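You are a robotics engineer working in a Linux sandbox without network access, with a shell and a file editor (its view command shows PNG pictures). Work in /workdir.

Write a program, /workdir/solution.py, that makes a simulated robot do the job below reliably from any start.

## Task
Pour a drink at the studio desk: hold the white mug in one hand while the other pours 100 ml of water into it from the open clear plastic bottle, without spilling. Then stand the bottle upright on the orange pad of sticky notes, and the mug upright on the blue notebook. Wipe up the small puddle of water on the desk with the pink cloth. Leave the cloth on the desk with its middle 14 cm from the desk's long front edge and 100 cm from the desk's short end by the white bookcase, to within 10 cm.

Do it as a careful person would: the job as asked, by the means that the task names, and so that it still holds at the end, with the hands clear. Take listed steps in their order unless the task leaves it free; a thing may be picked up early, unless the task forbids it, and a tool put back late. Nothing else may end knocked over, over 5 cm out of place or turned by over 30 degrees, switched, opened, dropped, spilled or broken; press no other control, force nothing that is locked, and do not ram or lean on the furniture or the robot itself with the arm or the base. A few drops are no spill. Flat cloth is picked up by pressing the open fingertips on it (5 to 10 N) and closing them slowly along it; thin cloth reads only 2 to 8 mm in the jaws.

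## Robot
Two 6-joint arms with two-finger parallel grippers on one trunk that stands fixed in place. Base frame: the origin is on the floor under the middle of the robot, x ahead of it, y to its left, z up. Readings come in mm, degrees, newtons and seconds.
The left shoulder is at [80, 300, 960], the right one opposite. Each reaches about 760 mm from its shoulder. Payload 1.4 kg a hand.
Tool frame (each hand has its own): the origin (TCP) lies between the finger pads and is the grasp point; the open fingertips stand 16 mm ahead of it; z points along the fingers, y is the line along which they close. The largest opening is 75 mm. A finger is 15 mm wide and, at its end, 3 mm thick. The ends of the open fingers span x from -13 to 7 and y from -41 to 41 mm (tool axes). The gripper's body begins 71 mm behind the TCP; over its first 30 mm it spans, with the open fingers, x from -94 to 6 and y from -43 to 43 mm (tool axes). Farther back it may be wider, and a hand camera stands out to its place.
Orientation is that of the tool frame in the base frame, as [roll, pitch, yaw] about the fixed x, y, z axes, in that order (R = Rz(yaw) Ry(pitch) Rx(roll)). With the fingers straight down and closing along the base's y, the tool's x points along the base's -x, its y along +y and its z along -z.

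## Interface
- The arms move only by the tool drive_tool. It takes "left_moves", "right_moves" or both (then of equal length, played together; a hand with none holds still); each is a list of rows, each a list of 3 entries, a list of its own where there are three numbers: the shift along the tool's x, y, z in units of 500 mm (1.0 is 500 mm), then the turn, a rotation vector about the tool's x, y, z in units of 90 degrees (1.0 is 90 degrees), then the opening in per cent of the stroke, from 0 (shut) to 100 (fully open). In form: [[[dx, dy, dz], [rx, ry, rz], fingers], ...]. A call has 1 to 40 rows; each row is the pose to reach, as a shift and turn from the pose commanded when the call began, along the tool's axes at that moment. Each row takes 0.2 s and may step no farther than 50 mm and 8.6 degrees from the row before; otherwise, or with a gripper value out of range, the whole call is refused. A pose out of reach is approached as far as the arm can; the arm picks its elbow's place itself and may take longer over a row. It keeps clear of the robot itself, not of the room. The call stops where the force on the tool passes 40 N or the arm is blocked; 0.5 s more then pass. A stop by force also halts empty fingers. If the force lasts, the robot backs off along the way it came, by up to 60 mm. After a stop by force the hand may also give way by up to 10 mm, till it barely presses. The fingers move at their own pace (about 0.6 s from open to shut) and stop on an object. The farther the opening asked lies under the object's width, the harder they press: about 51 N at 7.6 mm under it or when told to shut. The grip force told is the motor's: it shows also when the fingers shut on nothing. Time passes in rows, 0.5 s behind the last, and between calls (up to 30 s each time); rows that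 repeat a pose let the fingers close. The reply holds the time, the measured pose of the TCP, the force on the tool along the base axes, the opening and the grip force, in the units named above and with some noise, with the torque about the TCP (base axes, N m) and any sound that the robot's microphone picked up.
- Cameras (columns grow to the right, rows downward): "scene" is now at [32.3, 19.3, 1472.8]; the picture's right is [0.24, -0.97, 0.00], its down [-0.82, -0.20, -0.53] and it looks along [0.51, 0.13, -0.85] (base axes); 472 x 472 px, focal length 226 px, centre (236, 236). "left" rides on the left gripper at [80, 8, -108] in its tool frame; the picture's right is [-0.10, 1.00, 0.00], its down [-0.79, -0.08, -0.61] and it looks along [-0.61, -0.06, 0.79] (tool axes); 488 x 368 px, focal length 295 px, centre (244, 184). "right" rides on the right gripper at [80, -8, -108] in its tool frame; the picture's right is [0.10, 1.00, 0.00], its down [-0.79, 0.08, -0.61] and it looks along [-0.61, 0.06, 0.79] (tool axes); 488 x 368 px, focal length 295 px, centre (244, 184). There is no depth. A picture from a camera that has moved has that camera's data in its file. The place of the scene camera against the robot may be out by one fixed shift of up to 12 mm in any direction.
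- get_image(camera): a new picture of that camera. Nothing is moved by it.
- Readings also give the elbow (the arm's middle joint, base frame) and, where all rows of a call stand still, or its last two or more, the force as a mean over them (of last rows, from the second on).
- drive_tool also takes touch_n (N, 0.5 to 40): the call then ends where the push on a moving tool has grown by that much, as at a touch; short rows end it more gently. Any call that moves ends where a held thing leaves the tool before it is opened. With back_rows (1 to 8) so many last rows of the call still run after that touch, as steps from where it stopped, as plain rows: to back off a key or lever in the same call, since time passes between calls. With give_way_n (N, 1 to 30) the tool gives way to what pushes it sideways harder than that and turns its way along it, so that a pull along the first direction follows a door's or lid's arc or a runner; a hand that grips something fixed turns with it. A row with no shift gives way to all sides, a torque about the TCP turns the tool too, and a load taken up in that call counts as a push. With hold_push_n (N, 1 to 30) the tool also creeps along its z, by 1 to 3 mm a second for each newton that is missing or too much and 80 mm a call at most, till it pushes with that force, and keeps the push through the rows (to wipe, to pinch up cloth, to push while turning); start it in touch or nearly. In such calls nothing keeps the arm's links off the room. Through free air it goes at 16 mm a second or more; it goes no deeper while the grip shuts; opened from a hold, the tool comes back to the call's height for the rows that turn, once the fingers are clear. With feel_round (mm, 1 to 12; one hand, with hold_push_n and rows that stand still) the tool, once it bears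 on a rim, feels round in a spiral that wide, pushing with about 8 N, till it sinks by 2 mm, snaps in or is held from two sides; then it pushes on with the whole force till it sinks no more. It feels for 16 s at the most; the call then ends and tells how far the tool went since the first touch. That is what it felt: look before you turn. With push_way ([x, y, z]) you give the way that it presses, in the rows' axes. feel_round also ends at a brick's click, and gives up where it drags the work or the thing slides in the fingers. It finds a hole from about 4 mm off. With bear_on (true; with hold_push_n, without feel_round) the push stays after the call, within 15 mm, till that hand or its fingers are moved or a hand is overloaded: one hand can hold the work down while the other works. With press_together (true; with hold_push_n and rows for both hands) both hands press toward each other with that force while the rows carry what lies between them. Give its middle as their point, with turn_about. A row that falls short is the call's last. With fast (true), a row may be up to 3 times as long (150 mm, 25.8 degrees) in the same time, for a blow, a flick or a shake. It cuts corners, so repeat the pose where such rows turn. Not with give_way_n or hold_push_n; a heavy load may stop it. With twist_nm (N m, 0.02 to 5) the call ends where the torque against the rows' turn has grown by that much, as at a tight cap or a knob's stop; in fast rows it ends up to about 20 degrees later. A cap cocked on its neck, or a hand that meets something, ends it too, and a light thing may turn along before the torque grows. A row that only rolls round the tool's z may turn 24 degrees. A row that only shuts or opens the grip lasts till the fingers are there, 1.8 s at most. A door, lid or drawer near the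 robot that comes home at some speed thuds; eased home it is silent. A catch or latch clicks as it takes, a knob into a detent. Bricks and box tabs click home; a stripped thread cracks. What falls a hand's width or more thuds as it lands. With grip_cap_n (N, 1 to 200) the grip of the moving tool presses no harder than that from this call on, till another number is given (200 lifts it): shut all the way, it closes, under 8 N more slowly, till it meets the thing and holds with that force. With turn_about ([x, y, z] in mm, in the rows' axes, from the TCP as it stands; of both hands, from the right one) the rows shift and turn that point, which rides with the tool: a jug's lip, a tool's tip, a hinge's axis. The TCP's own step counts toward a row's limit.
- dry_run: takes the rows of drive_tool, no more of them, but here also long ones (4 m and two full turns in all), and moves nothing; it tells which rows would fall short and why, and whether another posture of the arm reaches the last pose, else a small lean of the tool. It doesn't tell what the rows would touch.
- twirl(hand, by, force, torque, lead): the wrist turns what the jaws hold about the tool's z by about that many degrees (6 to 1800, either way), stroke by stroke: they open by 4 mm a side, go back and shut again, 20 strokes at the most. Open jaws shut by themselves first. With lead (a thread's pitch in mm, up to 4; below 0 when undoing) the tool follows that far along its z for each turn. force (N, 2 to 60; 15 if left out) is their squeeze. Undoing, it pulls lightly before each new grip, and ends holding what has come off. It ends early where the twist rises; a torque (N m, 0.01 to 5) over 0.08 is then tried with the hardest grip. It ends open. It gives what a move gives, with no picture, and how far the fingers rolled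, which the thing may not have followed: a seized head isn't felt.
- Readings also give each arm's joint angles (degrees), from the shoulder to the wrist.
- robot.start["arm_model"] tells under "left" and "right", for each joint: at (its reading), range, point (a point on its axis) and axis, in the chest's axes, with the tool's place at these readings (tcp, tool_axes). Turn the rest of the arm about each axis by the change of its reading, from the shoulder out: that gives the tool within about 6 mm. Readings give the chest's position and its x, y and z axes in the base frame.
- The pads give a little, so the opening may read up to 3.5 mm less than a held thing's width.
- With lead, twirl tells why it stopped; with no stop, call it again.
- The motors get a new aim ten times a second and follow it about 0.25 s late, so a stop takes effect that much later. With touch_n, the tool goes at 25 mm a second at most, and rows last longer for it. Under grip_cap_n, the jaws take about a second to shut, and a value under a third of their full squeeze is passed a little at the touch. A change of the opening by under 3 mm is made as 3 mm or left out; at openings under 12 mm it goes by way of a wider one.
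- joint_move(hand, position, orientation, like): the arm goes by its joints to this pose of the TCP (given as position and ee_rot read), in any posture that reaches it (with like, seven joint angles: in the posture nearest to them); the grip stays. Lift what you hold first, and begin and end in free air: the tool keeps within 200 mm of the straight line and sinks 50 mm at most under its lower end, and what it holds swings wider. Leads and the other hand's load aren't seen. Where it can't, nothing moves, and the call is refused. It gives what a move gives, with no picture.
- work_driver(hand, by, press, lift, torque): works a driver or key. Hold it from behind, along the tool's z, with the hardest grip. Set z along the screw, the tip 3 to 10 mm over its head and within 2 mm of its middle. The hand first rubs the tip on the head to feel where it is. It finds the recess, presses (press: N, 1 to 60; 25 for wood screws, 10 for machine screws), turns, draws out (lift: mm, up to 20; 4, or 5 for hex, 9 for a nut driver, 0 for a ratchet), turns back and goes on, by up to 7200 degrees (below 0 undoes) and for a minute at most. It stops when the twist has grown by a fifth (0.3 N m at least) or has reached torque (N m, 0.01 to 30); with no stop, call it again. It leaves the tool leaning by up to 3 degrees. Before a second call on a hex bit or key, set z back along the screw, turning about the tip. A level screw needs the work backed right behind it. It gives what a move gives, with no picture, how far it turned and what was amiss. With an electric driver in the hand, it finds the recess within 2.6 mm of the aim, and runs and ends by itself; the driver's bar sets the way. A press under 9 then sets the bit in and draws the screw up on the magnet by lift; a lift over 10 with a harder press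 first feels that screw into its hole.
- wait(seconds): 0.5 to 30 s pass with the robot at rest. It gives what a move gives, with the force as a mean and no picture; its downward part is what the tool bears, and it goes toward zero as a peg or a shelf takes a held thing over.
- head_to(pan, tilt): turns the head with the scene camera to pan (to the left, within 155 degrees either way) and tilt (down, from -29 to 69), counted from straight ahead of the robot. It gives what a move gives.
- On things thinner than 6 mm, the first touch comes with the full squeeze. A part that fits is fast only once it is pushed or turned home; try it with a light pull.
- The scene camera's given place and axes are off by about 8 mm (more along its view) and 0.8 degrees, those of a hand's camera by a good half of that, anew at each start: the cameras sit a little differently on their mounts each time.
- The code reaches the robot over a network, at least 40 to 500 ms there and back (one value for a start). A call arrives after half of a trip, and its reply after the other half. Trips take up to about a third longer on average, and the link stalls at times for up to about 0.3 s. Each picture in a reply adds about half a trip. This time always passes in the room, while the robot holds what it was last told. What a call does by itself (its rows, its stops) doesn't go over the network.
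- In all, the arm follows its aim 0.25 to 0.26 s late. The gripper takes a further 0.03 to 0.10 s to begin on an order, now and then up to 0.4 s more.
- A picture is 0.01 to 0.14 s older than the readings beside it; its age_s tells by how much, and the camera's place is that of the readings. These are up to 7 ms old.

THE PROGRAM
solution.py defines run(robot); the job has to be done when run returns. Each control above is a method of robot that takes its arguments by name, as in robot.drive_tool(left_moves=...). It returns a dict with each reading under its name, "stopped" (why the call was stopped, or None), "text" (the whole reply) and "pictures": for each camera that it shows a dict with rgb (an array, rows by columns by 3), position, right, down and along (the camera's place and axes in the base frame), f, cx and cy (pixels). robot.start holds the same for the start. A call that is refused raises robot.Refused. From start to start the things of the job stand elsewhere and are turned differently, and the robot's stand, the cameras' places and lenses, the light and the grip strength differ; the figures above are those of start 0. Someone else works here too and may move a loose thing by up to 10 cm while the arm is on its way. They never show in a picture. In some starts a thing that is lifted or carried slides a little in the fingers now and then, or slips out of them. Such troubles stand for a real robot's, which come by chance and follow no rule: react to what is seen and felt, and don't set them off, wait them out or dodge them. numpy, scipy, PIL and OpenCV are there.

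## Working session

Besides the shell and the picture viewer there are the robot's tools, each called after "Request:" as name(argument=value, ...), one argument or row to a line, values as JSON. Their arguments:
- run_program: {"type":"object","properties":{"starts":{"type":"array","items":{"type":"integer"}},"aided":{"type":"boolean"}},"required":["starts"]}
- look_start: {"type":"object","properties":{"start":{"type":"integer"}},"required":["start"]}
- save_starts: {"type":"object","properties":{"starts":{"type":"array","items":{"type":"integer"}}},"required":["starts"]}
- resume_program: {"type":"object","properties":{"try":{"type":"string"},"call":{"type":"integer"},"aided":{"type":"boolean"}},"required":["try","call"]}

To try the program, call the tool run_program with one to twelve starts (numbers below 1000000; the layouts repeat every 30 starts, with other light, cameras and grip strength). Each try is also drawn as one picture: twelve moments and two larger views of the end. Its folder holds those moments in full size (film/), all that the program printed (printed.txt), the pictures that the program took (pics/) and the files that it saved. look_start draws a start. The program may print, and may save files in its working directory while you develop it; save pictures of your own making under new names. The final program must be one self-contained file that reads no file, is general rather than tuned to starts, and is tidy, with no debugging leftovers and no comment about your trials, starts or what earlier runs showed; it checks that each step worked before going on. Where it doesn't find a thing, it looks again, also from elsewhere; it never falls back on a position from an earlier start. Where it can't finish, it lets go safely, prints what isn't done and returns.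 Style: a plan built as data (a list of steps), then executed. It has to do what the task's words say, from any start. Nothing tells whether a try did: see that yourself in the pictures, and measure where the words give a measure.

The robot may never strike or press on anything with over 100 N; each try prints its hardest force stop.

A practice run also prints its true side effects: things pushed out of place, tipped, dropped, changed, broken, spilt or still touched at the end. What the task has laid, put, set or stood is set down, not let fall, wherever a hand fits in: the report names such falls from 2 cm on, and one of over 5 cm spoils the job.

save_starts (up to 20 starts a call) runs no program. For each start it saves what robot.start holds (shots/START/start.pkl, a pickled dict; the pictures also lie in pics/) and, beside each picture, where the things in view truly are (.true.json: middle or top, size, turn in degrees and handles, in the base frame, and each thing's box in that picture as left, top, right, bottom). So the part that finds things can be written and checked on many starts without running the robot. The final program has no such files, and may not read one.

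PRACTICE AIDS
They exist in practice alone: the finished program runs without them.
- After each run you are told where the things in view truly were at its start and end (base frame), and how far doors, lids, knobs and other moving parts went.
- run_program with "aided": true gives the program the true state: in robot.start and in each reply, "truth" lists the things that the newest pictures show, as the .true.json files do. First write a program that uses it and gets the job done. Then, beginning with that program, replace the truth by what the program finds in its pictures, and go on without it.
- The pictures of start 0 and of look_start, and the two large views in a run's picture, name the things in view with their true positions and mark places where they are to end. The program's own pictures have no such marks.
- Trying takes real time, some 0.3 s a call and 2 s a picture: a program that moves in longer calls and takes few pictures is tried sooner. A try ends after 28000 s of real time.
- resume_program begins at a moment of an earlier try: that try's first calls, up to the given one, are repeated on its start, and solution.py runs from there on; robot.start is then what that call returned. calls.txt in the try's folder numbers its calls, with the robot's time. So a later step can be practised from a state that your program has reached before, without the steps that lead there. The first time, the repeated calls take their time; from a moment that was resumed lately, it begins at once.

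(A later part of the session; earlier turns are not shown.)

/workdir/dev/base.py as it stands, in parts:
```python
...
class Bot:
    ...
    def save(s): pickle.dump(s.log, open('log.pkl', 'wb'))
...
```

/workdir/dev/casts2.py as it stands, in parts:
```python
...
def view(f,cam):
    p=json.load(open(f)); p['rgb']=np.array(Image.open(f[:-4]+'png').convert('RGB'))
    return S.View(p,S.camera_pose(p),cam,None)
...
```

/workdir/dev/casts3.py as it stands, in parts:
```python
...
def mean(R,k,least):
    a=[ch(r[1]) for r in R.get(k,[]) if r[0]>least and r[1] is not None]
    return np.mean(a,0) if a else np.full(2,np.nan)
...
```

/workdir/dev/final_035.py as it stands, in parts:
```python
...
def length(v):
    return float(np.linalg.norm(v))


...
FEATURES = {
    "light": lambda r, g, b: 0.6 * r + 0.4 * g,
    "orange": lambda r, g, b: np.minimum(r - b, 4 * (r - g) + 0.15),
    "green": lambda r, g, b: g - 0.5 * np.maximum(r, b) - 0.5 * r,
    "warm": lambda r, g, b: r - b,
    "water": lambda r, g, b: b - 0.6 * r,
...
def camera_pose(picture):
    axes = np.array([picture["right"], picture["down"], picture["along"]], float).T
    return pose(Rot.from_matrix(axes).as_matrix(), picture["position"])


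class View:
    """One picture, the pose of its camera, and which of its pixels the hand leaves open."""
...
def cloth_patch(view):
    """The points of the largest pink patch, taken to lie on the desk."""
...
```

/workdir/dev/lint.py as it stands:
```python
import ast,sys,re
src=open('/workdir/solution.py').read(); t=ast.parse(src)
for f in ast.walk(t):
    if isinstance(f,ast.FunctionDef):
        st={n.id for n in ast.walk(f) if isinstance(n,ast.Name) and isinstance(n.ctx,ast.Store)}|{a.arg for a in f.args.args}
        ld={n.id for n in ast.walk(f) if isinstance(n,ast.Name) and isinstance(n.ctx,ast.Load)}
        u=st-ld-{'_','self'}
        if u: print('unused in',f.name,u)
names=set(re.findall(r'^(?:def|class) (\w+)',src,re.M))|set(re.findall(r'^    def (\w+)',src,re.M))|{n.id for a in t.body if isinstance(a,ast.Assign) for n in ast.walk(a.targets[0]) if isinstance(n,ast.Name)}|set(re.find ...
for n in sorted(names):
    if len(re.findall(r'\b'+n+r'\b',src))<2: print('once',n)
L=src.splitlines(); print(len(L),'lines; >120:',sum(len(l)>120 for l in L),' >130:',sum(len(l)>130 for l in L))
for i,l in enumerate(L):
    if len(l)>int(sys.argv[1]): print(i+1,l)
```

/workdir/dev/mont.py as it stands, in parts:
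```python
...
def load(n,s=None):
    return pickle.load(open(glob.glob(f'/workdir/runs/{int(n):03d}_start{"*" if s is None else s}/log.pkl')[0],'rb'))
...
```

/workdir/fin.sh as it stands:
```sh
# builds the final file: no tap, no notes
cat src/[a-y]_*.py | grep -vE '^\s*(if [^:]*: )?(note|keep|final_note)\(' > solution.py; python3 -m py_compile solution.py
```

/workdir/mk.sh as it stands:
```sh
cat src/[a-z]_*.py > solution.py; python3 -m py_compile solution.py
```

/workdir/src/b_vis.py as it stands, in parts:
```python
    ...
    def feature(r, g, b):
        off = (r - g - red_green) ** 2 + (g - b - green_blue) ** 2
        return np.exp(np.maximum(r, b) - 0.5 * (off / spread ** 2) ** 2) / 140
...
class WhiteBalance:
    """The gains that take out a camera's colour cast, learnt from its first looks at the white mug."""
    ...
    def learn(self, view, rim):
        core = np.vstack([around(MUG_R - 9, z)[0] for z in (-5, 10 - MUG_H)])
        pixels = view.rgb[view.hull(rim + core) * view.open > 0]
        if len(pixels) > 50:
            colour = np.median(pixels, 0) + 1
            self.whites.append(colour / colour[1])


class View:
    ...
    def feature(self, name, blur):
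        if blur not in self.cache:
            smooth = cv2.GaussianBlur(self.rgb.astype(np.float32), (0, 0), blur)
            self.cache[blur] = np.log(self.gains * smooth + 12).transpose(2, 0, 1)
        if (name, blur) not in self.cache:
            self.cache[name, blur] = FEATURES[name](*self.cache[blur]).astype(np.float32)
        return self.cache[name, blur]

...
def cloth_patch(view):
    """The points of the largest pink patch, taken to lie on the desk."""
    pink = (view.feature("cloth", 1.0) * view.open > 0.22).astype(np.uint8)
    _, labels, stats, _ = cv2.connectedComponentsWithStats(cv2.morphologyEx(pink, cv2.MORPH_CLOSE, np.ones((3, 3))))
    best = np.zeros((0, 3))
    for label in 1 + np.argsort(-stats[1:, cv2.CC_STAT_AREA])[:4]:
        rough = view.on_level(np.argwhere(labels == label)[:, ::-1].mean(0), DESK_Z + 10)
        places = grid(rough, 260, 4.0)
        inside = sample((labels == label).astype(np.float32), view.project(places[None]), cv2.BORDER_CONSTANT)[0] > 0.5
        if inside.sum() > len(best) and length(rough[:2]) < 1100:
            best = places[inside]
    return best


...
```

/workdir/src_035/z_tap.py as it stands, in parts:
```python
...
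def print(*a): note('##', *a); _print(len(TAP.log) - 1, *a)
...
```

Request:
save_starts(
  starts=[1100,1101,1102,1103,1104,1105,1106,1107,1108,1109,1110,1111,1112,1113,1114,1115,1116,1117,1118,1119],
)

```text
shots/1100: start.pkl, pics/000_scene.true.json, pics/000_right.true.json, pics/000_left.true.json
shots/1101: start.pkl, pics/000_scene.true.json, pics/000_right.true.json, pics/000_left.true.json
shots/1102: start.pkl, pics/000_scene.true.json, pics/000_right.true.json, pics/000_left.true.json
shots/1103: start.pkl, pics/000_scene.true.json, pics/000_right.true.json, pics/000_left.true.json
shots/1104: start.pkl, pics/000_scene.true.json, pics/000_right.true.json, pics/000_left.true.json
shots/1105: start.pkl, pics/000_scene.true.json, pics/000_right.true.json, pics/000_left.true.json
shots/1106: start.pkl, pics/000_scene.true.json, pics/000_right.true.json, pics/000_left.true.json
shots/1107: start.pkl, pics/000_scene.true.json, pics/000_right.true.json, pics/000_left.true.json
shots/1108: start.pkl, pics/000_scene.true.json, pics/000_right.true.json, pics/000_left.true.json
shots/1109: start.pkl, pics/000_scene.true.json, pics/000_right.true.json, pics/000_left.true.json
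shots/1110: start.pkl, pics/000_scene.true.json, pics/000_right.true.json, pics/000_left.true.json
shots/1111: start.pkl, pics/000_scene.true.json, pics/000_right.true.json, pics/000_left.true.json
shots/1112: start.pkl, pics/000_scene.true.json, pics/000_right.true.json, pics/000_left.true.json
shots/1113: start.pkl, pics/000_scene.true.json, pics/000_right.true.json, pics/000_left.true.json
shots/1114: start.pkl, pics/000_scene.true.json, pics/000_right.true.json, pics/000_left.true.json
shots/1115: start.pkl, pics/000_scene.true.json, pics/000_right.true.json, pics/000_left.true.json
shots/1116: start.pkl, pics/000_scene.true.json, pics/000_right.true.json, pics/000_left.true.json
shots/1117: start.pkl, pics/000_scene.true.json, pics/000_right.true.json, pics/000_left.true.json
shots/1118: start.pkl, pics/000_scene.true.json, pics/000_right.true.json, pics/000_left.true.json
shots/1119: start.pkl, pics/000_scene.true.json, pics/000_right.true.json, pics/000_left.true.json
```

```bash
cd /workdir
diff -r src src_035 | grep -c '^[<>]'; cmp solution.py dev/final_035.py && echo solution is final_035; ls shots | wc -l
cat > dev/cams.py <<'E'
import glob, numpy as np, cv2, pickle
from PIL import Image
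np.set_printoptions(precision=2,suppress=True,linewidth=200)
def stats(f):
    im=np.array(Image.open(f).convert('RGB')).astype(np.float32); g=im.mean(-1)
    m=np.log(im.reshape(-1,3).mean(0)+12)
    lap=np.abs(cv2.filter2D(g,-1,np.float32([[1,-2,1],[-2,4,-2],[1,-2,1]])))
    fine=np.hypot(*np.gradient(cv2.GaussianBlur(g,(0,0),0.6))); coarse=np.hypot(*np.gradient(cv2.GaussianBlur(g,(0,0),2.5)))
    return [np.log(g.mean()),m[0]-m[1],m[1]-m[2],np.log(np.mean(np.minimum(lap,np.percentile(lap,70)))+.1),np.log(np.percentile(fine,99.5)/np.percentile(coarse,99.5))]
dirs={int(d.split('/')[-1]):d for d in glob.glob('shots/*')}
ran={int(d.split('start')[-1]):d for d in sorted(glob.glob('runs/0[23]*_start*')) if glob.glob(d+'/pics/000_left.png') and d[5:8] not in ('027','029','032','033')}
alls={**ran,**dirs}; ids=sorted(alls); print(len(ran),len(dirs))
for cam in ('left','right','scene'):
    A=np.array([stats(f'{alls[s]}/pics/000_{cam}.png') for s in ids])
    lay=np.array(ids)%30
    Z=A-np.array([np.median(A[lay==l],0) for l in lay])
    for k,n in enumerate(('bright','r-g','g-b','noise','sharp')):
        o=np.argsort(Z[:,k]); f=lambda i:f'{ids[i]}{"*" if ids[i] in ran else ""}:{Z[i,k]:.2f}'
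        print(cam,n,'sd %.3f'%Z[:,k].std(),'low',*map(f,o[:4]),'| high',*map(f,o[::-1][:4]))
E
python3 dev/cams.py
```

```text
38
solution is final_035
160
81 160
left bright sd 0.103 low 1060:-0.39 1095:-0.30 21:-0.28 31:-0.22 | high 1031:0.36 187*:0.30 1020:0.23 184*:0.23
left r-g sd 0.028 low 1095:-0.13 151*:-0.12 1026:-0.10 1009:-0.10 | high 178*:0.07 1017:0.07 32:0.06 161*:0.05
left g-b sd 0.027 low 1015:-0.10 151*:-0.07 153*:-0.07 1009:-0.05 | high 186*:0.22 32:0.07 1022:0.06 1005:0.05
left noise sd 0.327 low 190*:-0.93 1095:-0.78 1070:-0.76 172*:-0.70 | high 72*:0.74 18:0.71 184*:0.69 198*:0.67
left sharp sd 0.121 low 1093:-0.34 37:-0.29 190*:-0.28 1070:-0.27 | high 91*:0.31 27:0.28 184*:0.26 1035:0.26
right bright sd 0.100 low 88*:-0.43 156*:-0.28 1008:-0.24 149*:-0.22 | high 1104:0.28 1051:0.25 1077:0.25 93*:0.23
right r-g sd 0.029 low 1107:-0.12 175*:-0.07 156*:-0.07 169*:-0.07 | high 1024:0.08 1002:0.08 145*:0.07 1048:0.07
right g-b sd 0.027 low 39:-0.09 1107:-0.08 1060:-0.07 1051:-0.06 | high 1006:0.07 77*:0.06 1069:0.06 145*:0.06
right noise sd 0.356 low 12:-1.02 176*:-0.83 1011:-0.83 164*:-0.75 | high 1068:0.81 1013:0.78 131*:0.77 150*:0.76
right sharp sd 0.113 low 164*:-0.34 12:-0.29 178*:-0.24 151*:-0.22 | high 93*:0.32 185*:0.32 1053:0.28 1083:0.28
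scene bright sd 0.108 low 1060:-0.41 1006:-0.34 1066:-0.27 156*:-0.23 | high 153*:0.29 1077:0.29 140*:0.28 27:0.24
scene r-g sd 0.025 low 1118:-0.08 155*:-0.07 12:-0.06 156*:-0.06 | high 184*:0.08 1075:0.08 1032:0.08 133*:0.08
scene g-b sd 0.024 low 155*:-0.06 164*:-0.06 1098:-0.06 1082:-0.06 | high 1032:0.07 184*:0.06 133*:0.06 1013:0.06
scene noise sd 0.288 low 35:-0.90 150*:-0.86 173*:-0.77 131*:-0.75 | high 27:0.62 187*:0.60 1097:0.59 1118:0.57
scene sharp sd 0.085 low 1116:-0.27 1056:-0.25 150*:-0.21 131*:-0.20 | high 1045:0.22 1049:0.21 1015:0.19 187*:0.18
```

```bash
cd /workdir && cat > dev/casts4.py <<'E'
exec(open('dev/u.py').read())
from PIL import Image
import importlib.util
spec=importlib.util.spec_from_file_location('s','dev/final_035.py'); O=importlib.util.module_from_spec(spec); spec.loader.exec_module(O)
def pic(f):
    p=json.load(open(f)); p['rgb']=np.array(Image.open(f[:-4]+'png').convert('RGB')); return p
def V(f,cam,g=1.0): p=pic(f); return View(p,camera_pose(p),cam,None,g)
res=pickle.load(open('casts2.pkl','rb'))
low=[];fp=[];dif=[];G={c:[] for c in('left','right','scene')};npx=[]
for d,R in res.items():
    B={c:WhiteBalance() for c in G}
    for c in G:
        for sc,_,f,cen,_ in R[c,'mug']:
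            if sc>.5: B[c].learn(V(f,c),cen)
        G[c].append(np.r_[B[c].gains,len(B[c].whites)])
    g=B['left'].gains
    for _,col,f,_,_ in R['left','cloth']:
        low.append((float(FEATURES['cloth'](*np.log(g*col+12))),f))
        p=pic(f); a=cloth_patch(V(f,'left',g)); b=O.cloth_patch(O.View(p,camera_pose(p),'left',None))
        if len(b)>300: dif.append((length(a.mean(0)-b.mean(0)) if len(a) else 999,len(a),len(b),f))
        elif '186' in d: print(f,len(a),len(b))
    for _,_,f,_,_ in R['left','mug']:
        a=cloth_patch(V(f,'left',g))
        if len(a) and a.mean(0)[1]<400: fp.append((len(a),f))
print('lowest feature',[(round(a,2),f[9:]) for a,f in sorted(low)[:4]])
print('moved',[(round(a),b,c,f[9:]) for a,b,c,f in sorted(dif)[::-1][:6]],np.median([a[0] for a in dif]))
print('false',sorted(fp)[::-1][:4])
np.set_printoptions(precision=2)
for c in G: a=np.array(G[c]); print(c,a.mean(0),a.min(0),a.max(0),(a[:,3]==0).sum())
E
time python3 dev/casts4.py; sh mk.sh
```

```text
runs/036_start186/pics/260_left.json 1166 39
runs/036_start186/pics/282_left.json 1359 91
runs/036_start186/pics/339_left.json 2185 270
runs/036_start186/pics/348_left.json 967 47
runs/036_start186/pics/352_left.json 1104 32
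runs/036_start186/pics/354_left.json 913 13
lowest feature [(0.66, 'start108/pics/271_left.json'), (0.69, 'start193/pics/266_left.json'), (0.7, 'start182/pics/292_left.json'), (0.72, 'start164/pics/232_left.json')]
moved [(47, 2233, 1306, 'start165/pics/251_left.json'), (41, 2148, 1401, 'start188/pics/250_left.json'), (35, 2132, 1234, 'start193/pics/266_left.json'), (30, 2374, 1954, 'start74/pics/243_left.json'), (29, 2526, 1756, 'start178/pics/260_left.json'), (25, 3085, 2137, 'start143/pics/271_left.json')] 0.7072436204816643
false [(234, 'runs/028_start161/pics/022_left.json'), (227, 'runs/035_start191/pics/022_left.json'), (212, 'runs/025_start131/pics/022_left.json'), (150, 'runs/030_start165/pics/022_left.json')]
left [1.01 1.   0.98 3.  ] [0.93 1.   0.88 3.  ] [1.14 1.   1.31 3.  ] 0
right [0.99 1.   1.02 2.12] [0.9  1.   0.95 0.  ] [1.06 1.   1.11 3.  ] 4
scene [1.   1.   1.02 1.  ] [0.9  1.   0.96 1.  ] [1.07 1.   1.08 1.  ] 0
real	0m53.929s
user	0m47.525s
sys	0m6.260s
```

```bash
cd /workdir && cat > dev/casts5.py <<'E'
exec(open('dev/casts4.py').read().split('low=[]')[0])
t=[]
for f in ['runs/028_start161/pics/022_left.json','runs/035_start191/pics/022_left.json','runs/025_start131/pics/022_left.json','runs/030_start165/pics/251_left.json','runs/036_start188/pics/250_left.json','runs/035_start193/pics/266_left.json']:
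    R=res[f.split('/pics')[0]]; B=WhiteBalance()
    for sc,_,g,cen,_ in R['left','mug']: B.learn(V(g,'left'),cen)
    v=V(f,'left',B.gains); p=pic(f); o=O.View(p,camera_pose(p),'left',None)
    im=v.rgb.copy()
    for w,col in((v,(0,255,0)),(o,(255,255,0))):
        cs,_=cv2.findContours((w.feature('cloth',1.0)>0.22).astype(np.uint8),cv2.RETR_LIST,cv2.CHAIN_APPROX_NONE); cv2.drawContours(im,cs,-1,col,1)
    t.append(im); print(f,len(cloth_patch(v)),len(O.cloth_patch(o)))
Image.fromarray(np.vstack([np.hstack(t[:3]),np.hstack(t[3:])])).save('m.png')
E
python3 dev/casts5.py
```

```text
runs/028_start161/pics/022_left.json 234 15
runs/035_start191/pics/022_left.json 227 46
runs/025_start131/pics/022_left.json 212 23
runs/030_start165/pics/251_left.json 2233 1306
runs/036_start188/pics/250_left.json 2148 1401
runs/035_start193/pics/266_left.json 2132 1234
```

View /workdir/m.png

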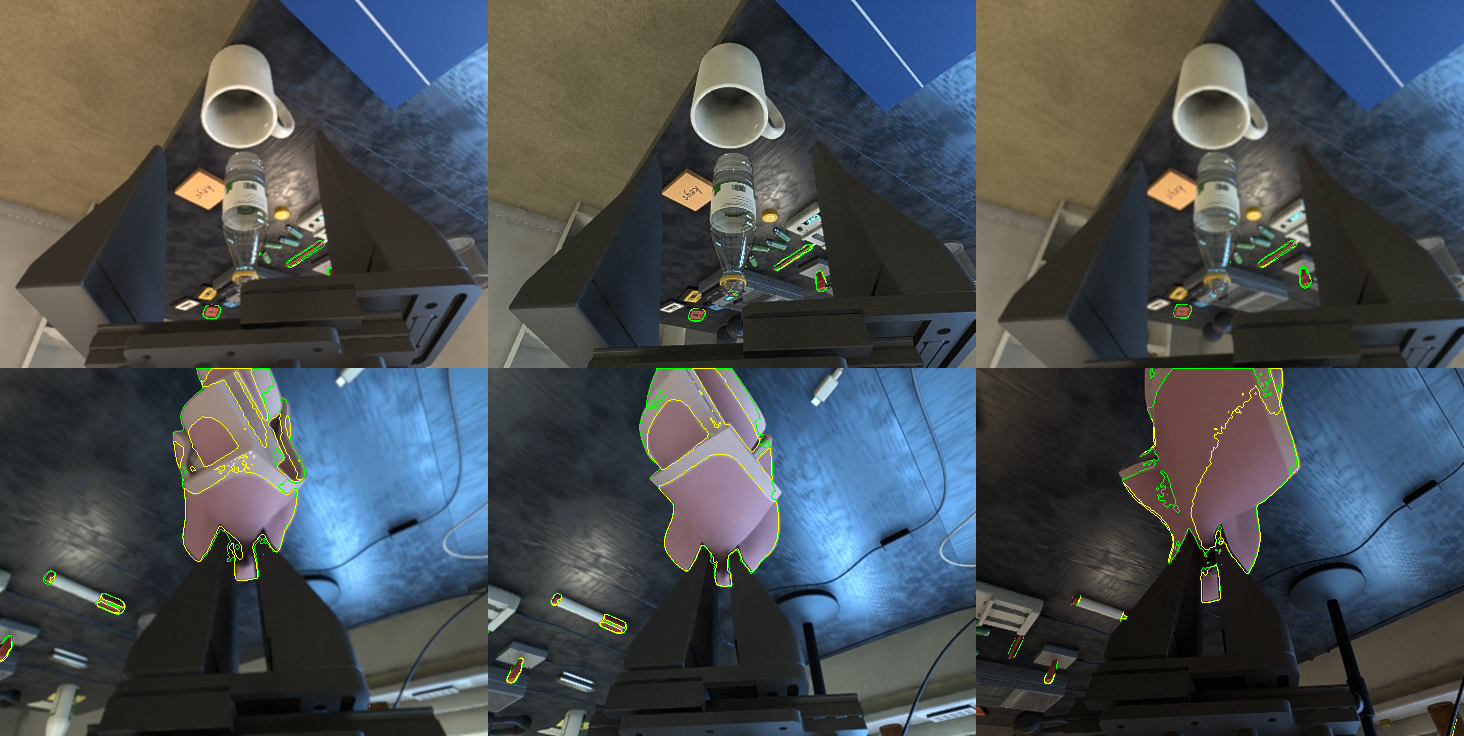

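```bash
cd /workdir && python3 - <<'E'
def sub(f,a,b):
    s=open(f).read(); assert s.count(a)==1,(f,a,s.count(a)); open(f,'w').write(s.replace(a,b))
sub('src/b_vis.py','''    """The points of the largest pink patch, taken to lie on the desk."""
    pink = (view.feature("cloth", 1.0) * view.open > 0.22).astype(np.uint8)
    _, labels, stats, _ = cv2.connectedComponentsWithStats(cv2.morphologyEx(pink, cv2.MORPH_CLOSE, np.ones((3, 3))))
''','''    """The points of the largest broad pink patch, taken to lie on the desk."""
    pink = (view.feature("cloth", 1.0) * view.open > 0.25).astype(np.uint8)
    broad = cv2.morphologyEx(cv2.morphologyEx(pink, cv2.MORPH_CLOSE, np.ones((3, 3))), cv2.MORPH_OPEN, np.ones((7, 7)))
    _, labels, stats, _ = cv2.connectedComponentsWithStats(broad)
''')
E
python3 dev/casts4.py; sh mk.sh; python3 dev/lint.py 120 | tail -3
```

```text
runs/036_start186/pics/260_left.json 1156 39
runs/036_start186/pics/282_left.json 1354 91
runs/036_start186/pics/339_left.json 2138 270
runs/036_start186/pics/348_left.json 961 47
runs/036_start186/pics/352_left.json 1100 32
runs/036_start186/pics/354_left.json 904 13
lowest feature [(0.66, 'start108/pics/271_left.json'), (0.69, 'start193/pics/266_left.json'), (0.7, 'start182/pics/292_left.json'), (0.72, 'start164/pics/232_left.json')]
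moved [(49, 2143, 1306, 'start165/pics/251_left.json'), (41, 2102, 1401, 'start188/pics/250_left.json'), (36, 2021, 1234, 'start193/pics/266_left.json'), (35, 2100, 2081, 'start91/pics/261_left.json'), (30, 2298, 1584, 'start151/pics/250_left.json'), (29, 2704, 2137, 'start143/pics/271_left.json')] 0.730333338809563
false [(23, 'runs/035_start187/pics/022_left.json'), (19, 'runs/021_start84/pics/022_left.json')]
left [1.01 1.   0.98 3.  ] [0.93 1.   0.88 3.  ] [1.14 1.   1.31 3.  ] 0
right [0.99 1.   1.02 2.12] [0.9  1.   0.95 0.  ] [1.06 1.   1.11 3.  ] 4
scene [1.   1.   1.02 1.  ] [0.9  1.   0.96 1.  ] [1.07 1.   1.08 1.  ] 0
1681     v = job.left.look(); T = job.left.arm.tool(v.reading) @ job.held['mug']; f = THINGS['mug'].refine(v, T[:3, 3], T[:3, 2], 3, 2)
1683     h, c = water_level(v, pose(np.eye(3), f.centre)); note('FINAL', (h - MUG_FLOOR) * ML_PER_MM, c, f.score, off('mug', T))
1692         pickle.dump(TAP.log, open('log.pkl', 'wb')); pickle.dump(TAP.notes, open('notes.pkl', 'wb')); open('notes.txt', 'w').write('\n'.join(TAP.lines) + '\n')
```

Request:
run_program(
  starts=[186,1060,1095,1031,1093,1107,1006,1116],
)

```text
start 186: the program ran to its end; ended at 387 s after 260 calls; force stops 0; side effects: none; picture: runs/043_start186/film.png
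truly, at the start (base frame, mm): mug middle [545.0, 84.0, 797.0], turned -110.0 degrees; water bottle middle [733.0, -72.0, 856.0], turned -167.0 degrees; sticky notes middle [581.0, -77.0, 755.0], turned 20.0 degrees; blue notebook middle [401.0, 276.0, 758.0], turned -49.0 degrees; pink microfibre cloth middle [516.0, 664.0, 756.0], its own corners [[428.0, 594.0, 752.0], [438.0, 590.0, 754.0], [440.0, 589.0, 757.0], [434.0, 604.0, 763.0]], 28% lying open; desk side leaf top [785.0, -163.0, 750.0], turned -45.0 degrees; notebook cover middle [402.0, 276.0, 767.0], turned to -0.0 degrees (shut 0.0, open 178.0); ratchet screwdriver middle [295.0, 469.0, 768.0], turned -123.0 degrees; knob controller middle [234.0, 689.0, 832.0], turned -46.0 degrees; battery charger middle [771.0, 163.0, 765.0], turned -45.0 degrees; lid middle [728.0, 64.0, 756.0], turned -45.0 degrees
truly, at the end (base frame, mm): mug middle [390.0, 264.0, 815.0], turned -150.0 degrees; water bottle middle [590.0, -76.0, 866.0], turned -163.0 degrees; sticky notes middle [581.0, -77.0, 755.0], turned 20.0 degrees; blue notebook middle [401.0, 276.0, 758.0], turned -49.0 degrees; pink microfibre cloth middle [496.0, 105.0, 765.0], its own corners [[421.0, 151.0, 751.0], [402.0, 84.0, 751.0], [404.0, 78.0, 754.0], [410.0, 96.0, 756.0]], 23% lying open; desk side leaf top [785.0, -163.0, 750.0], turned -45.0 degrees; ratchet screwdriver middle [295.0, 469.0, 768.0], turned -123.0 degrees; bit case lid middle [290.0, 551.0, 763.0], turned to -0.0 degrees (shut 0.0, open 150.0); bit case middle [290.0, 552.0, 756.0], turned -72.0 degrees; notebook cover middle [402.0, 276.0, 767.0], turned to -0.0 degrees (shut 0.0, open 178.0)
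truly, parts that move: notebook cover turns from 0 (shut) to 178 (open) degrees: -0 at the start, -0 to -0 on the way, -0 at the end; bit case lid turns from 0 (shut) to 150 (open) degrees: -0 at the start, -0 to -0 on the way, -0 at the end; charger switch slides from 0 (shut) to 10 (open) mm: 0 at the start, 0 to 0 on the way, 0 at the end; send button slides from 0 (shut) to 2 (open) mm: -0 at the start, -0 to -0 on the way, -0 at the end; tape record key slides from 0 (shut) to 4 (open) mm: -0 at the start, -0 to -0 on the way, -0 at the end; tape play key slides from 0 (shut) to 4 (open) mm: -0 at the start, -0 to -0 on the way, -0 at the end; tape rewind key slides from 0 (shut) to 4 (open) mm: -0 at the start, -0 to -0 on the way, -0 at the end; cassette lid turns from 0 (shut) to 100 (open) degrees: -0 at the start, -0 to -0 on the way, -0 at the end
260 Done; the mug holds about 98 ml.

start 1060: the program ran to its end; ended at 382 s after 224 calls; force stops 0; side effects: none; picture: runs/043_start1060/film.png
truly, at the start (base frame, mm): mug middle [454.0, -29.0, 797.0], turned -77.0 degrees; water bottle middle [583.0, -101.0, 856.0], turned 131.0 degrees; sticky notes middle [723.0, -123.0, 755.0], turned -50.0 degrees; blue notebook middle [347.0, 248.0, 758.0], turned -10.0 degrees; pink microfibre cloth middle [481.0, 629.0, 756.0], its own corners [[393.0, 558.0, 752.0], [403.0, 554.0, 754.0], [404.0, 554.0, 757.0], [399.0, 569.0, 763.0]], 28% lying open; desk side leaf top [750.0, -198.0, 750.0], turned -45.0 degrees; notebook cover middle [347.0, 248.0, 767.0], turned to -0.0 degrees (shut 0.0, open 178.0); ratchet screwdriver middle [259.0, 434.0, 768.0], turned -123.0 degrees; battery charger middle [735.0, 127.0, 765.0], turned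 -45.0 degrees; charger switch middle [723.0, 83.0, 775.0], slid to 0.0 (shut 0.0, open 10.0); knob controller middle [199.0, 654.0, 832.0], turned -46.0 degrees; marker pen middle [792.0, 297.0, 759.0], turned 43.0 degrees; controller stand middle [207.0, 656.0, 820.0], turned -45.0 degrees; lid middle [693.0, 28.0, 756.0], turned -45.0 degrees
truly, at the end (base frame, mm): mug middle [335.0, 229.0, 815.0], turned -113.0 degrees; water bottle middle [716.0, -124.0, 866.0], turned 125.0 degrees; sticky notes middle [723.0, -123.0, 755.0], turned -50.0 degrees; blue notebook middle [347.0, 248.0, 758.0], turned -10.0 degrees; pink microfibre cloth middle [486.0, 73.0, 767.0], its own corners [[389.0, 91.0, 751.0], [394.0, 85.0, 758.0], [392.0, 82.0, 761.0], [404.0, 104.0, 770.0]], 19% lying open; desk side leaf top [750.0, -198.0, 750.0], turned -45.0 degrees; ratchet screwdriver middle [259.0, 434.0, 768.0], turned -123.0 degrees; bit case lid middle [255.0, 516.0, 763.0], turned to -0.0 degrees (shut 0.0, open 150.0); bit case middle [255.0, 516.0, 756.0], turned -72.0 degrees; notebook cover middle [347.0, 248.0, 767.0], turned to -0.0 degrees (shut 0.0, open 178.0); spare lead plug middle [399.0, 613.0, 753.0], turned 61.0 degrees; controller cord middle [421.0, 715.0, 778.0]
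truly, parts that move: notebook cover turns from 0 (shut) to 178 (open) degrees: -0 at the start, -0 to -0 on the way, -0 at the end; charger switch slides from 0 (shut) to 10 (open) mm: 0 at the start, 0 to 0 on the way, 0 at the end; bit case lid turns from 0 (shut) to 150 (open) degrees: -0 at the start, -0 to -0 on the way, -0 at the end; tape record key slides from 0 (shut) to 4 (open) mm: -0 at the start, -0 to -0 on the way, -0 at the end; tape play key slides from 0 (shut) to 4 (open) mm: -0 at the start, -0 to -0 on the way, -0 at the end; sixteenth encoder knob turns from -140 (shut) to 140 (open) degrees: -0 at the start, -0 to -0 on the way, -0 at the end; fourth encoder knob turns from -140 (shut) to 140 (open) degrees: -0 at the start, -0 to -0 on the way, -0 at the end; eighth encoder knob turns from -140 (shut) to 140 (open) degrees: -0 at the start, -0 to -0 on the way, -0 at the end
224 Done; the mug holds about 101 ml.

start 1095: the program ran to its end; ended at 374 s after 247 calls; force stops 0; side effects: none; picture: runs/043_start1095/film.png
truly, at the start (base frame, mm): mug middle [459.0, 120.0, 797.0], turned -17.0 degrees; water bottle middle [631.0, 37.0, 856.0], turned 67.0 degrees; sticky notes middle [591.0, -86.0, 755.0], turned -153.0 degrees; blue notebook middle [355.0, 291.0, 758.0], turned -39.0 degrees; pink microfibre cloth middle [516.0, 664.0, 756.0], its own corners [[428.0, 594.0, 752.0], [438.0, 590.0, 754.0], [440.0, 589.0, 757.0], [434.0, 604.0, 763.0]], 28% lying open; desk side leaf top [785.0, -163.0, 750.0], turned -45.0 degrees; notebook cover middle [356.0, 291.0, 767.0], turned to -0.0 degrees (shut 0.0, open 178.0); ratchet screwdriver middle [295.0, 469.0, 768.0], turned -123.0 degrees; battery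 charger middle [771.0, 163.0, 765.0], turned -45.0 degrees; knob controller middle [234.0, 689.0, 832.0], turned -46.0 degrees; lid middle [728.0, 64.0, 756.0], turned -45.0 degrees; controller stand middle [242.0, 692.0, 820.0], turned -45.0 degrees
truly, at the end (base frame, mm): mug middle [349.0, 277.0, 815.0], turned -105.0 degrees; water bottle middle [600.0, -83.0, 866.0], turned 64.0 degrees; sticky notes middle [591.0, -86.0, 755.0], turned -153.0 degrees; blue notebook middle [355.0, 291.0, 758.0], turned -39.0 degrees; pink microfibre cloth middle [498.0, 109.0, 768.0], its own corners [[405.0, 119.0, 757.0], [410.0, 109.0, 768.0], [410.0, 104.0, 773.0], [417.0, 115.0, 783.0]], 17% lying open; desk side leaf top [785.0, -163.0, 750.0], turned -45.0 degrees; ratchet screwdriver middle [295.0, 469.0, 768.0], turned -123.0 degrees; notebook cover middle [356.0, 291.0, 767.0], turned to -0.0 degrees (shut 0.0, open 178.0); bit case lid middle [290.0, 551.0, 763.0], turned to -0.0 degrees (shut 0.0, open 150.0); bit case middle [290.0, 552.0, 756.0], turned -72.0 degrees; spare lead plug middle [435.0, 649.0, 753.0], turned 63.0 degrees; controller stand middle [242.0, 692.0, 820.0], turned -45.0 degrees; controller cord middle [457.0, 751.0, 778.0]
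truly, parts that move: notebook cover turns from 0 (shut) to 178 (open) degrees: -0 at the start, -0 to -0 on the way, -0 at the end; bit case lid turns from 0 (shut) to 150 (open) degrees: -0 at the start, -0 to -0 on the way, -0 at the end; charger switch slides from 0 (shut) to 10 (open) mm: 0 at the start, 0 to 0 on the way, 0 at the end; tape record key slides from 0 (shut) to 4 (open) mm: -0 at the start, -0 to -0 on the way, -0 at the end; sixteenth encoder knob turns from -140 (shut) to 140 (open) degrees: -0 at the start, -0 to -0 on the way, -0 at the end; fourth encoder knob turns from -140 (shut) to 140 (open) degrees: -0 at the start, -0 to -0 on the way, -0 at the end; eighth encoder knob turns from -140 (shut) to 140 (open) degrees: -0 at the start, -0 to -0 on the way, -0 at the end; twelfth encoder knob turns from -140 (shut) to 140 (open) degrees: -0 at the start, -0 to -0 on the way, -0 at the end
60 pour 100 ml into the mug: the bottle has slid in the fingers
247 Done; the mug holds about 99 ml.

start 1031: the program ran to its end; ended at 333 s after 209 calls; force stops 0; side effects: none; picture: runs/043_start1031/film.png
truly, at the start (base frame, mm): mug middle [400.0, 91.0, 797.0], turned 47.0 degrees; water bottle middle [547.0, 52.0, 856.0], turned 125.0 degrees; sticky notes middle [594.0, -33.0, 755.0], turned -53.0 degrees; blue notebook middle [343.0, 260.0, 758.0], turned -50.0 degrees; desk side leaf top [750.0, -127.0, 750.0], turned -45.0 degrees; notebook cover middle [343.0, 260.0, 767.0], turned to -0.0 degrees (shut 0.0, open 178.0); bit case lid middle [255.0, 587.0, 763.0], turned to -0.0 degrees (shut 0.0, open 150.0); battery charger middle [735.0, 198.0, 765.0], turned -45.0 degrees; lid middle [693.0, 99.0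, 756.0], turned -45.0 degrees; marker pen middle [792.0, 368.0, 759.0], turned 43.0 degrees; rechargeable cell middle [766.0, 118.0, 757.0], turned -59.0 degrees
truly, at the end (base frame, mm): mug middle [336.0, 273.0, 815.0], turned 103.0 degrees; water bottle middle [597.0, -31.0, 866.0], turned 116.0 degrees; sticky notes middle [594.0, -33.0, 755.0], turned -53.0 degrees; blue notebook middle [343.0, 260.0, 758.0], turned -50.0 degrees; pink microfibre cloth middle [479.0, 124.0, 766.0], its own corners [[384.0, 95.0, 751.0], [387.0, 99.0, 767.0], [386.0, 94.0, 778.0], [391.0, 108.0, 784.0]], 20% lying open; desk side leaf top [750.0, -127.0, 750.0], turned -45.0 degrees; ratchet screwdriver middle [259.0, 504.0, 768.0], turned -123.0 degrees; notebook cover middle [343.0, 260.0, 767.0], turned to -0.0 degrees (shut 0.0, open 178.0); bit case lid middle [255.0, 587.0, 763.0], turned to -0.0 degrees (shut 0.0, open 150.0); bit case middle [255.0, 587.0, 756.0], turned -72.0 degrees; knob controller middle [199.0, 725.0, 832.0], turned -46.0 degrees; controller cord middle [421.0, 786.0, 778.0]
truly, parts that move: notebook cover turns from 0 (shut) to 178 (open) degrees: -0 at the start, -0 to -0 on the way, -0 at the end; bit case lid turns from 0 (shut) to 150 (open) degrees: -0 at the start, -0 to -0 on the way, -0 at the end; twelfth encoder knob turns from -140 (shut) to 140 (open) degrees: -0 at the start, -0 to -0 on the way, -0 at the end; eighth encoder knob turns from -140 (shut) to 140 (open) degrees: -0 at the start, -0 to -0 on the way, -0 at the end; sixteenth encoder knob turns from -140 (shut) to 140 (open) degrees: -0 at the start, -0 to -0 on the way, -0 at the end; fourth encoder knob turns from -140 (shut) to 140 (open) degrees: -0 at the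 start, -0 to -0 on the way, -0 at the end; eleventh encoder knob turns from -140 (shut) to 140 (open) degrees: -0 at the start, -0 to -0 on the way, -0 at the end; charger switch slides from 0 (shut) to 10 (open) mm: 0 at the start, 0 to 0 on the way, 0 at the end
209 Done; the mug holds about 97 ml.

start 1093: the program ran to its end; ended at 419 s after 265 calls; force stops 0; side effects: none; picture: runs/043_start1093/film.png
truly, at the start (base frame, mm): mug middle [504.0, -8.0, 797.0], turned -161.0 degrees; water bottle middle [549.0, -127.0, 856.0], turned 132.0 degrees; sticky notes middle [728.0, -124.0, 755.0], turned -135.0 degrees; blue notebook middle [342.0, 149.0, 758.0], turned 151.0 degrees; pink microfibre cloth middle [481.0, 558.0, 756.0], its own corners [[393.0, 487.0, 752.0], [403.0, 483.0, 754.0], [404.0, 483.0, 757.0], [399.0, 498.0, 763.0]], 28% lying open; desk side leaf top [750.0, -269.0, 750.0], turned -45.0 degrees; notebook cover middle [342.0, 149.0, 767.0], turned to -0.0 degrees (shut 0.0, open 178.0); ratchet screwdriver middle [259.0, 363.0, 768.0], turned -123.0 degrees; bit case lid middle [255.0, 445.0, 763.0], turned to -0.0 degrees (shut 0.0, open 150.0); knob controller middle [199.0, 583.0, 832.0], turned -46.0 degrees; lid middle [693.0, -42.0, 756.0], turned -45.0 degrees; marker pen middle [792.0, 226.0, 759.0], turned 43.0 degrees; battery charger middle [735.0, 57.0, 765.0], turned -45.0 degrees
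truly, at the end (base frame, mm): mug middle [321.0, 139.0, 815.0], turned -149.0 degrees; water bottle middle [724.0, -128.0, 866.0], turned 127.0 degrees; sticky notes middle [728.0, -124.0, 755.0], turned -135.0 degrees; blue notebook middle [342.0, 149.0, 758.0], turned 151.0 degrees; pink microfibre cloth middle [470.0, 0.0, 769.0], its own corners [[372.0, -13.0, 751.0], [380.0, -20.0, 755.0], [381.0, -17.0, 760.0], [384.0, 3.0, 774.0]], 17% lying open; desk side leaf top [750.0, -269.0, 750.0], turned -45.0 degrees; controller plug middle [273.0, 561.0, 856.0], turned 44.0 degrees; bit case lid middle [255.0, 445.0, 763.0], turned to -0.0 degrees (shut 0.0, open 150.0); bit case middle [255.0, 445.0, 756.0], turned -72.0 degrees; knob controller middle [199.0, 583.0, 832.0], turned -46.0 degrees; ratchet screwdriver middle [259.0, 363.0, 768.0], turned -123.0 degrees; controller stand middle [207.0, 586.0, 820.0], turned -45.0 degrees; controller cord middle [421.0, 645.0, 778.0]; notebook cover middle [342.0, 149.0, 767.0], turned to -0.0 degrees (shut 0.0, open 178.0)
truly, parts that move: notebook cover turns from 0 (shut) to 178 (open) degrees: -0 at the start, -0 to -0 on the way, -0 at the end; bit case lid turns from 0 (shut) to 150 (open) degrees: -0 at the start, -0 to -0 on the way, -0 at the end; delete key slides from 0 (shut) to 1 (open) mm: -0 at the start, -0 to -0 on the way, -0 at the end; enter key slides from 0 (shut) to 1 (open) mm: -0 at the start, -0 to -0 on the way, -0 at the end; second shift key slides from 0 (shut) to 1 (open) mm: -0 at the start, -0 to -0 on the way, -0 at the end; charger switch slides from 0 (shut) to 10 (open) mm: 0 at the start, 0 to 0 on the way, 0 at the end; fourth encoder knob turns from -140 (shut) to 140 (open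) degrees: -0 at the start, -0 to -0 on the way, -0 at the end; eighth encoder knob turns from -140 (shut) to 140 (open) degrees: -0 at the start, -0 to -0 on the way, -0 at the end
265 Done; the mug holds about 101 ml.

start 1107: the program ran to its end; ended at 334 s after 218 calls; force stops 0; side effects: none; picture: runs/043_start1107/film.png
truly, at the start (base frame, mm): mug middle [507.0, 51.0, 797.0], turned -180.0 degrees; water bottle middle [605.0, -89.0, 856.0], turned 120.0 degrees; sticky notes middle [721.0, -126.0, 755.0], turned 91.0 degrees; blue notebook middle [387.0, 230.0, 758.0], turned 42.0 degrees; pink microfibre cloth middle [516.0, 594.0, 756.0], its own corners [[428.0, 523.0, 752.0], [438.0, 519.0, 754.0], [440.0, 519.0, 757.0], [434.0, 533.0, 763.0]], 28% lying open; desk side leaf top [785.0, -233.0, 750.0], turned -45.0 degrees; notebook cover middle [387.0, 231.0, 767.0], turned to -0.0 degrees (shut 0.0, open 178.0); ratchet screwdriver middle [295.0, 398.0, 768.0], turned -123.0 degrees; bit case lid middle [290.0, 481.0, 763.0], turned to -0.0 degrees (shut 0.0, open 150.0); knob controller middle [234.0, 618.0, 832.0], turned -46.0 degrees; battery charger middle [771.0, 92.0, 765.0], turned -45.0 degrees; marker pen middle [827.0, 262.0, 759.0], turned 43.0 degrees
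truly, at the end (base frame, mm): mug middle [371.0, 224.0, 815.0], turned -169.0 degrees; water bottle middle [717.0, -127.0, 866.0], turned 114.0 degrees; sticky notes middle [721.0, -126.0, 755.0], turned 91.0 degrees; blue notebook middle [387.0, 230.0, 758.0], turned 42.0 degrees; pink microfibre cloth middle [504.0, 38.0, 767.0], its own corners [[404.0, 36.0, 751.0], [410.0, 42.0, 754.0], [409.0, 39.0, 756.0], [416.0, 56.0, 760.0]], 19% lying open; desk side leaf top [785.0, -233.0, 750.0], turned -45.0 degrees; controller plug middle [308.0, 596.0, 856.0], turned 44.0 degrees; bit case lid middle [290.0, 481.0, 763.0], turned to -0.0 degrees (shut 0.0, open 150.0); ratchet screwdriver middle [295.0, 398.0, 768.0], turned -123.0 degrees; bit case middle [290.0, 481.0, 756.0], turned -72.0 degrees; knob controller middle [234.0, 618.0, 832.0], turned -46.0 degrees; controller stand middle [242.0, 621.0, 820.0], turned -45.0 degrees; notebook cover middle [387.0, 231.0, 767.0], turned to -0.0 degrees (shut 0.0, open 178.0); controller cord middle [457.0, 680.0, 778.0]
truly, parts that move: notebook cover turns from 0 (shut) to 178 (open) degrees: -0 at the start, -0 to -0 on the way, -0 at the end; bit case lid turns from 0 (shut) to 150 (open) degrees: -0 at the start, -0 to -0 on the way, -0 at the end; delete key slides from 0 (shut) to 1 (open) mm: -0 at the start, -0 to -0 on the way, -0 at the end; enter key slides from 0 (shut) to 1 (open) mm: -0 at the start, -0 to -0 on the way, -0 at the end; second shift key slides from 0 (shut) to 1 (open) mm: -0 at the start, -0 to -0 on the way, -0 at the end; charger switch slides from 0 (shut) to 10 (open) mm: 0 at the start, 0 to 0 on the way, 0 at the end; fourth encoder knob turns from -140 (shut) to 140 (open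) degrees: -0 at the start, -0 to -0 on the way, -0 at the end; eighth encoder knob turns from -140 (shut) to 140 (open) degrees: -0 at the start, -0 to -0 on the way, -0 at the end
218 Done; the mug holds about 99 ml.

start 1006: the program ran to its end; ended at 361 s after 253 calls; force stops 0; side effects: none; picture: runs/043_start1006/film.png
truly, at the start (base frame, mm): mug middle [550.0, 56.0, 797.0], turned -75.0 degrees; water bottle middle [598.0, -140.0, 856.0], turned -128.0 degrees; sticky notes middle [770.0, -245.0, 755.0], turned 36.0 degrees; blue notebook middle [340.0, 147.0, 758.0], turned -138.0 degrees; pink microfibre cloth middle [481.0, 558.0, 756.0], its own corners [[393.0, 487.0, 752.0], [403.0, 483.0, 754.0], [404.0, 483.0, 757.0], [399.0, 498.0, 763.0]], 28% lying open; desk side leaf top [750.0, -269.0, 750.0], turned -45.0 degrees; ratchet screwdriver middle [259.0, 363.0, 768.0], turned -123.0 degrees; notebook cover middle [340.0, 146.0, 767.0], turned to -0.0 degrees (shut 0.0, open 178.0); bit case lid middle [255.0, 445.0, 763.0], turned to -0.0 degrees (shut 0.0, open 150.0); knob controller middle [199.0, 583.0, 832.0], turned -46.0 degrees; lid middle [693.0, -42.0, 756.0], turned -45.0 degrees; marker pen middle [792.0, 226.0, 759.0], turned 43.0 degrees; battery charger middle [735.0, 57.0, 765.0], turned -45.0 degrees
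truly, at the end (base frame, mm): mug middle [309.0, 135.0, 815.0], turned -117.0 degrees; water bottle middle [769.0, -242.0, 866.0], turned -133.0 degrees; sticky notes middle [770.0, -245.0, 755.0], turned 36.0 degrees; blue notebook middle [340.0, 147.0, 758.0], turned -138.0 degrees; pink microfibre cloth middle [469.0, -1.0, 768.0], its own corners [[370.0, -25.0, 751.0], [377.0, -26.0, 758.0], [377.0, -22.0, 764.0], [382.0, -3.0, 774.0]], 18% lying open; desk side leaf top [750.0, -269.0, 750.0], turned -45.0 degrees; controller plug middle [273.0, 561.0, 856.0], turned 44.0 degrees; fourth encoder knob middle [243.0, 573.0, 870.0], turned to -0.0 degrees (shut -140.0, open 140.0); eighth encoder knob middle [226.0, 557.0, 856.0], turned to -0.0 degrees (shut -140.0, open 140.0); twelfth encoder knob middle [210.0, 542.0, 842.0], turned to -0.0 degrees (shut -140.0, open 140.0); bit case lid middle [255.0, 445.0, 763.0], turned to -0.0 degrees (shut 0.0, open 150.0); bit case middle [255.0, 445.0, 756.0], turned -72.0 degrees; knob controller middle [199.0, 583.0, 832.0], turned -46.0 degrees; ratchet screwdriver middle [259.0, 363.0, 768.0], turned -123.0 degrees; controller stand middle [207.0, 586.0, 820.0], turned -45.0 degrees; controller cord middle [421.0, 645.0, 778.0]
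truly, parts that move: notebook cover turns from 0 (shut) to 178 (open) degrees: -0 at the start, -0 to -0 on the way, -0 at the end; bit case lid turns from 0 (shut) to 150 (open) degrees: -0 at the start, -0 to -0 on the way, -0 at the end; delete key slides from 0 (shut) to 1 (open) mm: -0 at the start, -0 to -0 on the way, -0 at the end; enter key slides from 0 (shut) to 1 (open) mm: -0 at the start, -0 to -0 on the way, -0 at the end; second shift key slides from 0 (shut) to 1 (open) mm: -0 at the start, -0 to -0 on the way, -0 at the end; fourth encoder knob turns from -140 (shut) to 140 (open) degrees: -0 at the start, -0 to -0 on the way, -0 at the end; eighth encoder knob turns from -140 (shut) to 140 (open) degrees: -0 at the start, -0 to -0 on the way, -0 at the end; twelfth encoder knob turns from -140 (shut) to 140 (open) degrees: -0 at the start, -0 to -0 on the way, -0 at the end
170 stand the bottle on the pad: the bottle does not stand well on the pad
253 Done; the mug holds about 104 ml.

start 1116: the program ran to its end; ended at 472 s after 259 calls; force stops 0; side effects: none; picture: runs/043_start1116/film.png
truly, at the start (base frame, mm): mug middle [545.0, 84.0, 797.0], turned -110.0 degrees; water bottle middle [733.0, -72.0, 856.0], turned -167.0 degrees; sticky notes middle [581.0, -77.0, 755.0], turned 20.0 degrees; blue notebook middle [401.0, 276.0, 758.0], turned -49.0 degrees; pink microfibre cloth middle [516.0, 664.0, 756.0], its own corners [[428.0, 594.0, 752.0], [438.0, 590.0, 754.0], [440.0, 589.0, 757.0], [434.0, 604.0, 763.0]], 28% lying open; desk side leaf top [785.0, -163.0, 750.0], turned -45.0 degrees; notebook cover middle [402.0, 276.0, 767.0], turned to -0.0 degrees (shut 0.0, open 178.0); ratchet screwdriver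 middle [295.0, 469.0, 768.0], turned -123.0 degrees; battery charger middle [771.0, 163.0, 765.0], turned -45.0 degrees; knob controller middle [234.0, 689.0, 832.0], turned -46.0 degrees; lid middle [728.0, 64.0, 756.0], turned -45.0 degrees
truly, at the end (base frame, mm): mug middle [374.0, 275.0, 815.0], turned -140.0 degrees; water bottle middle [590.0, -78.0, 866.0], turned -163.0 degrees; sticky notes middle [581.0, -77.0, 755.0], turned 20.0 degrees; blue notebook middle [401.0, 276.0, 758.0], turned -49.0 degrees; pink microfibre cloth middle [469.0, 123.0, 767.0], its own corners [[375.0, 104.0, 760.0], [382.0, 123.0, 771.0], [379.0, 108.0, 779.0], [385.0, 127.0, 785.0]], 18% lying open; desk side leaf top [785.0, -163.0, 750.0], turned -45.0 degrees; ratchet screwdriver middle [295.0, 469.0, 768.0], turned -123.0 degrees; bit case lid middle [290.0, 551.0, 763.0], turned to -0.0 degrees (shut 0.0, open 150.0); bit case middle [290.0, 552.0, 756.0], turned -72.0 degrees; notebook cover middle [402.0, 276.0, 767.0], turned to -0.0 degrees (shut 0.0, open 178.0); controller stand middle [242.0, 692.0, 820.0], turned -45.0 degrees; controller cord middle [457.0, 751.0, 778.0]
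truly, parts that move: notebook cover turns from 0 (shut) to 178 (open) degrees: -0 at the start, -0 to -0 on the way, -0 at the end; bit case lid turns from 0 (shut) to 150 (open) degrees: -0 at the start, -0 to -0 on the way, -0 at the end; charger switch slides from 0 (shut) to 10 (open) mm: 0 at the start, 0 to 0 on the way, 0 at the end; twelfth encoder knob turns from -140 (shut) to 140 (open) degrees: -0 at the start, -0 to -0 on the way, -0 at the end; sixteenth encoder knob turns from -140 (shut) to 140 (open) degrees: -0 at the start, -0 to -0 on the way, -0 at the end; send button slides from 0 (shut) to 2 (open) mm: -0 at the start, -0 to -0 on the way, -0 at the end; cassette lid turns from 0 (shut) to 100 (open) degrees: -0 at the start, -0 to -0 on the way, -0 at the end; tape record key slides from 0 (shut) to 4 (open) mm: -0 at the start, -0 to -0 on the way, -0 at the end
259 Done; the mug holds about 102 ml.
```

```bash
cd /workdir; awk '$1>=140 && $1<=200' runs/043_start1006/notes.txt | grep -vE 'level|neck|held mug'; grep -E ' pad ' runs/043_start1006/notes.txt | head -8; ls runs/043_start1006/pics | grep png | grep -E '^(1[5-9]|2[01])' | grep -v left | tr '\n' ' '
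```

```text
142 POUR 90.51 97.17 173.4 [1.  1.1 0. ]
145 POUR 90.71 105.83 175.7 [0.9 1.2 0. ]
148 POUR 87.21 102.95 179.6 [0.9 1.2 0. ]
151 pad scene 0.69 [-4.1 -7.6  0.3]
154 POURED 103.91
157 held bottle 0.41 [141.1   2.5  61.5] 12.46 59.6 
160 held bottle 0.33 [141.4   3.   60.6] 0.07 59.1 
161 pad scene 0.56 [-8.4 -4.1 -0.7]
164 down bottle [-4.  -0.2 -9.5] [-1.0, 0.9, -1.4]
170 bottle right 0.63 [ 4.   0.3 -3.8] [ 725.  -243.3] NEW
170 pad right 0.35 [-7.4 -4.2  2.2]
170 STOOD bottle -0.61
170 ## stand the bottle on the pad: the bottle does not stand well on the pad
174 bottle right 0.63 [ 3.4  0.2 -2.8] [ 725.3 -243.3] 
174 pad right 0.41 [-4.2 -4.6  0.6]
177 bottle right 0.72 [ 1.1 -2.  -2.9] [ 725.4 -244.2] 
180 bottle right 0.61 [ 1.6  2.3 -2.2] [ 726.6 -243.5] 
182 bottle right 0.63 [ 1.3 -0.6 -1.5] [ 727.5 -243.5] 
184 at [0.4 0.5 2.4] 0.45 [-0.   0.8 -1.4] 
186 held bottle 0.41 [105.2   1.4  24.3] 2.33 59.1 
189 held bottle 0.42 [104.8   1.5  25. ] 0.36 59.1 
189 SEAT [ 0.5 -1.  -1.7]
192 held bottle 0.42 [104.8   1.5  25.1] 0.42 59.1 
196 held bottle 0.47 [104.9   1.5  24.8] 0.31 59.1 
197 pad scene 0.41 [-4.9  0.9 -0.9]
200 down bottle [ 0.6 -0.3  2.9] [-7.6, -1.9, 2.4]
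4 pad scene 0.64 [ 180.6 -247.2   -0. ]
11 pad right 0.7 [26.7 13.4 -0.3]
11 pad right 0.85 [-3.9 -3.6  7.1]
11 pad right 0.71 [-5.1 -0.5  2. ]
40 pad right 0.83 [-5.7 -1.1  2.4]
151 pad scene 0.69 [-4.1 -7.6  0.3]
161 pad scene 0.56 [-8.4 -4.1 -0.7]
170 pad right 0.35 [-7.4 -4.2  2.2]
175_scene.png 181_right.png 185_right.png 186_scene.png 196_right.png 200_right.png 203_right.png 207_right.png 209_right.png 211_right.png 213_right.png 217_right.png 
```

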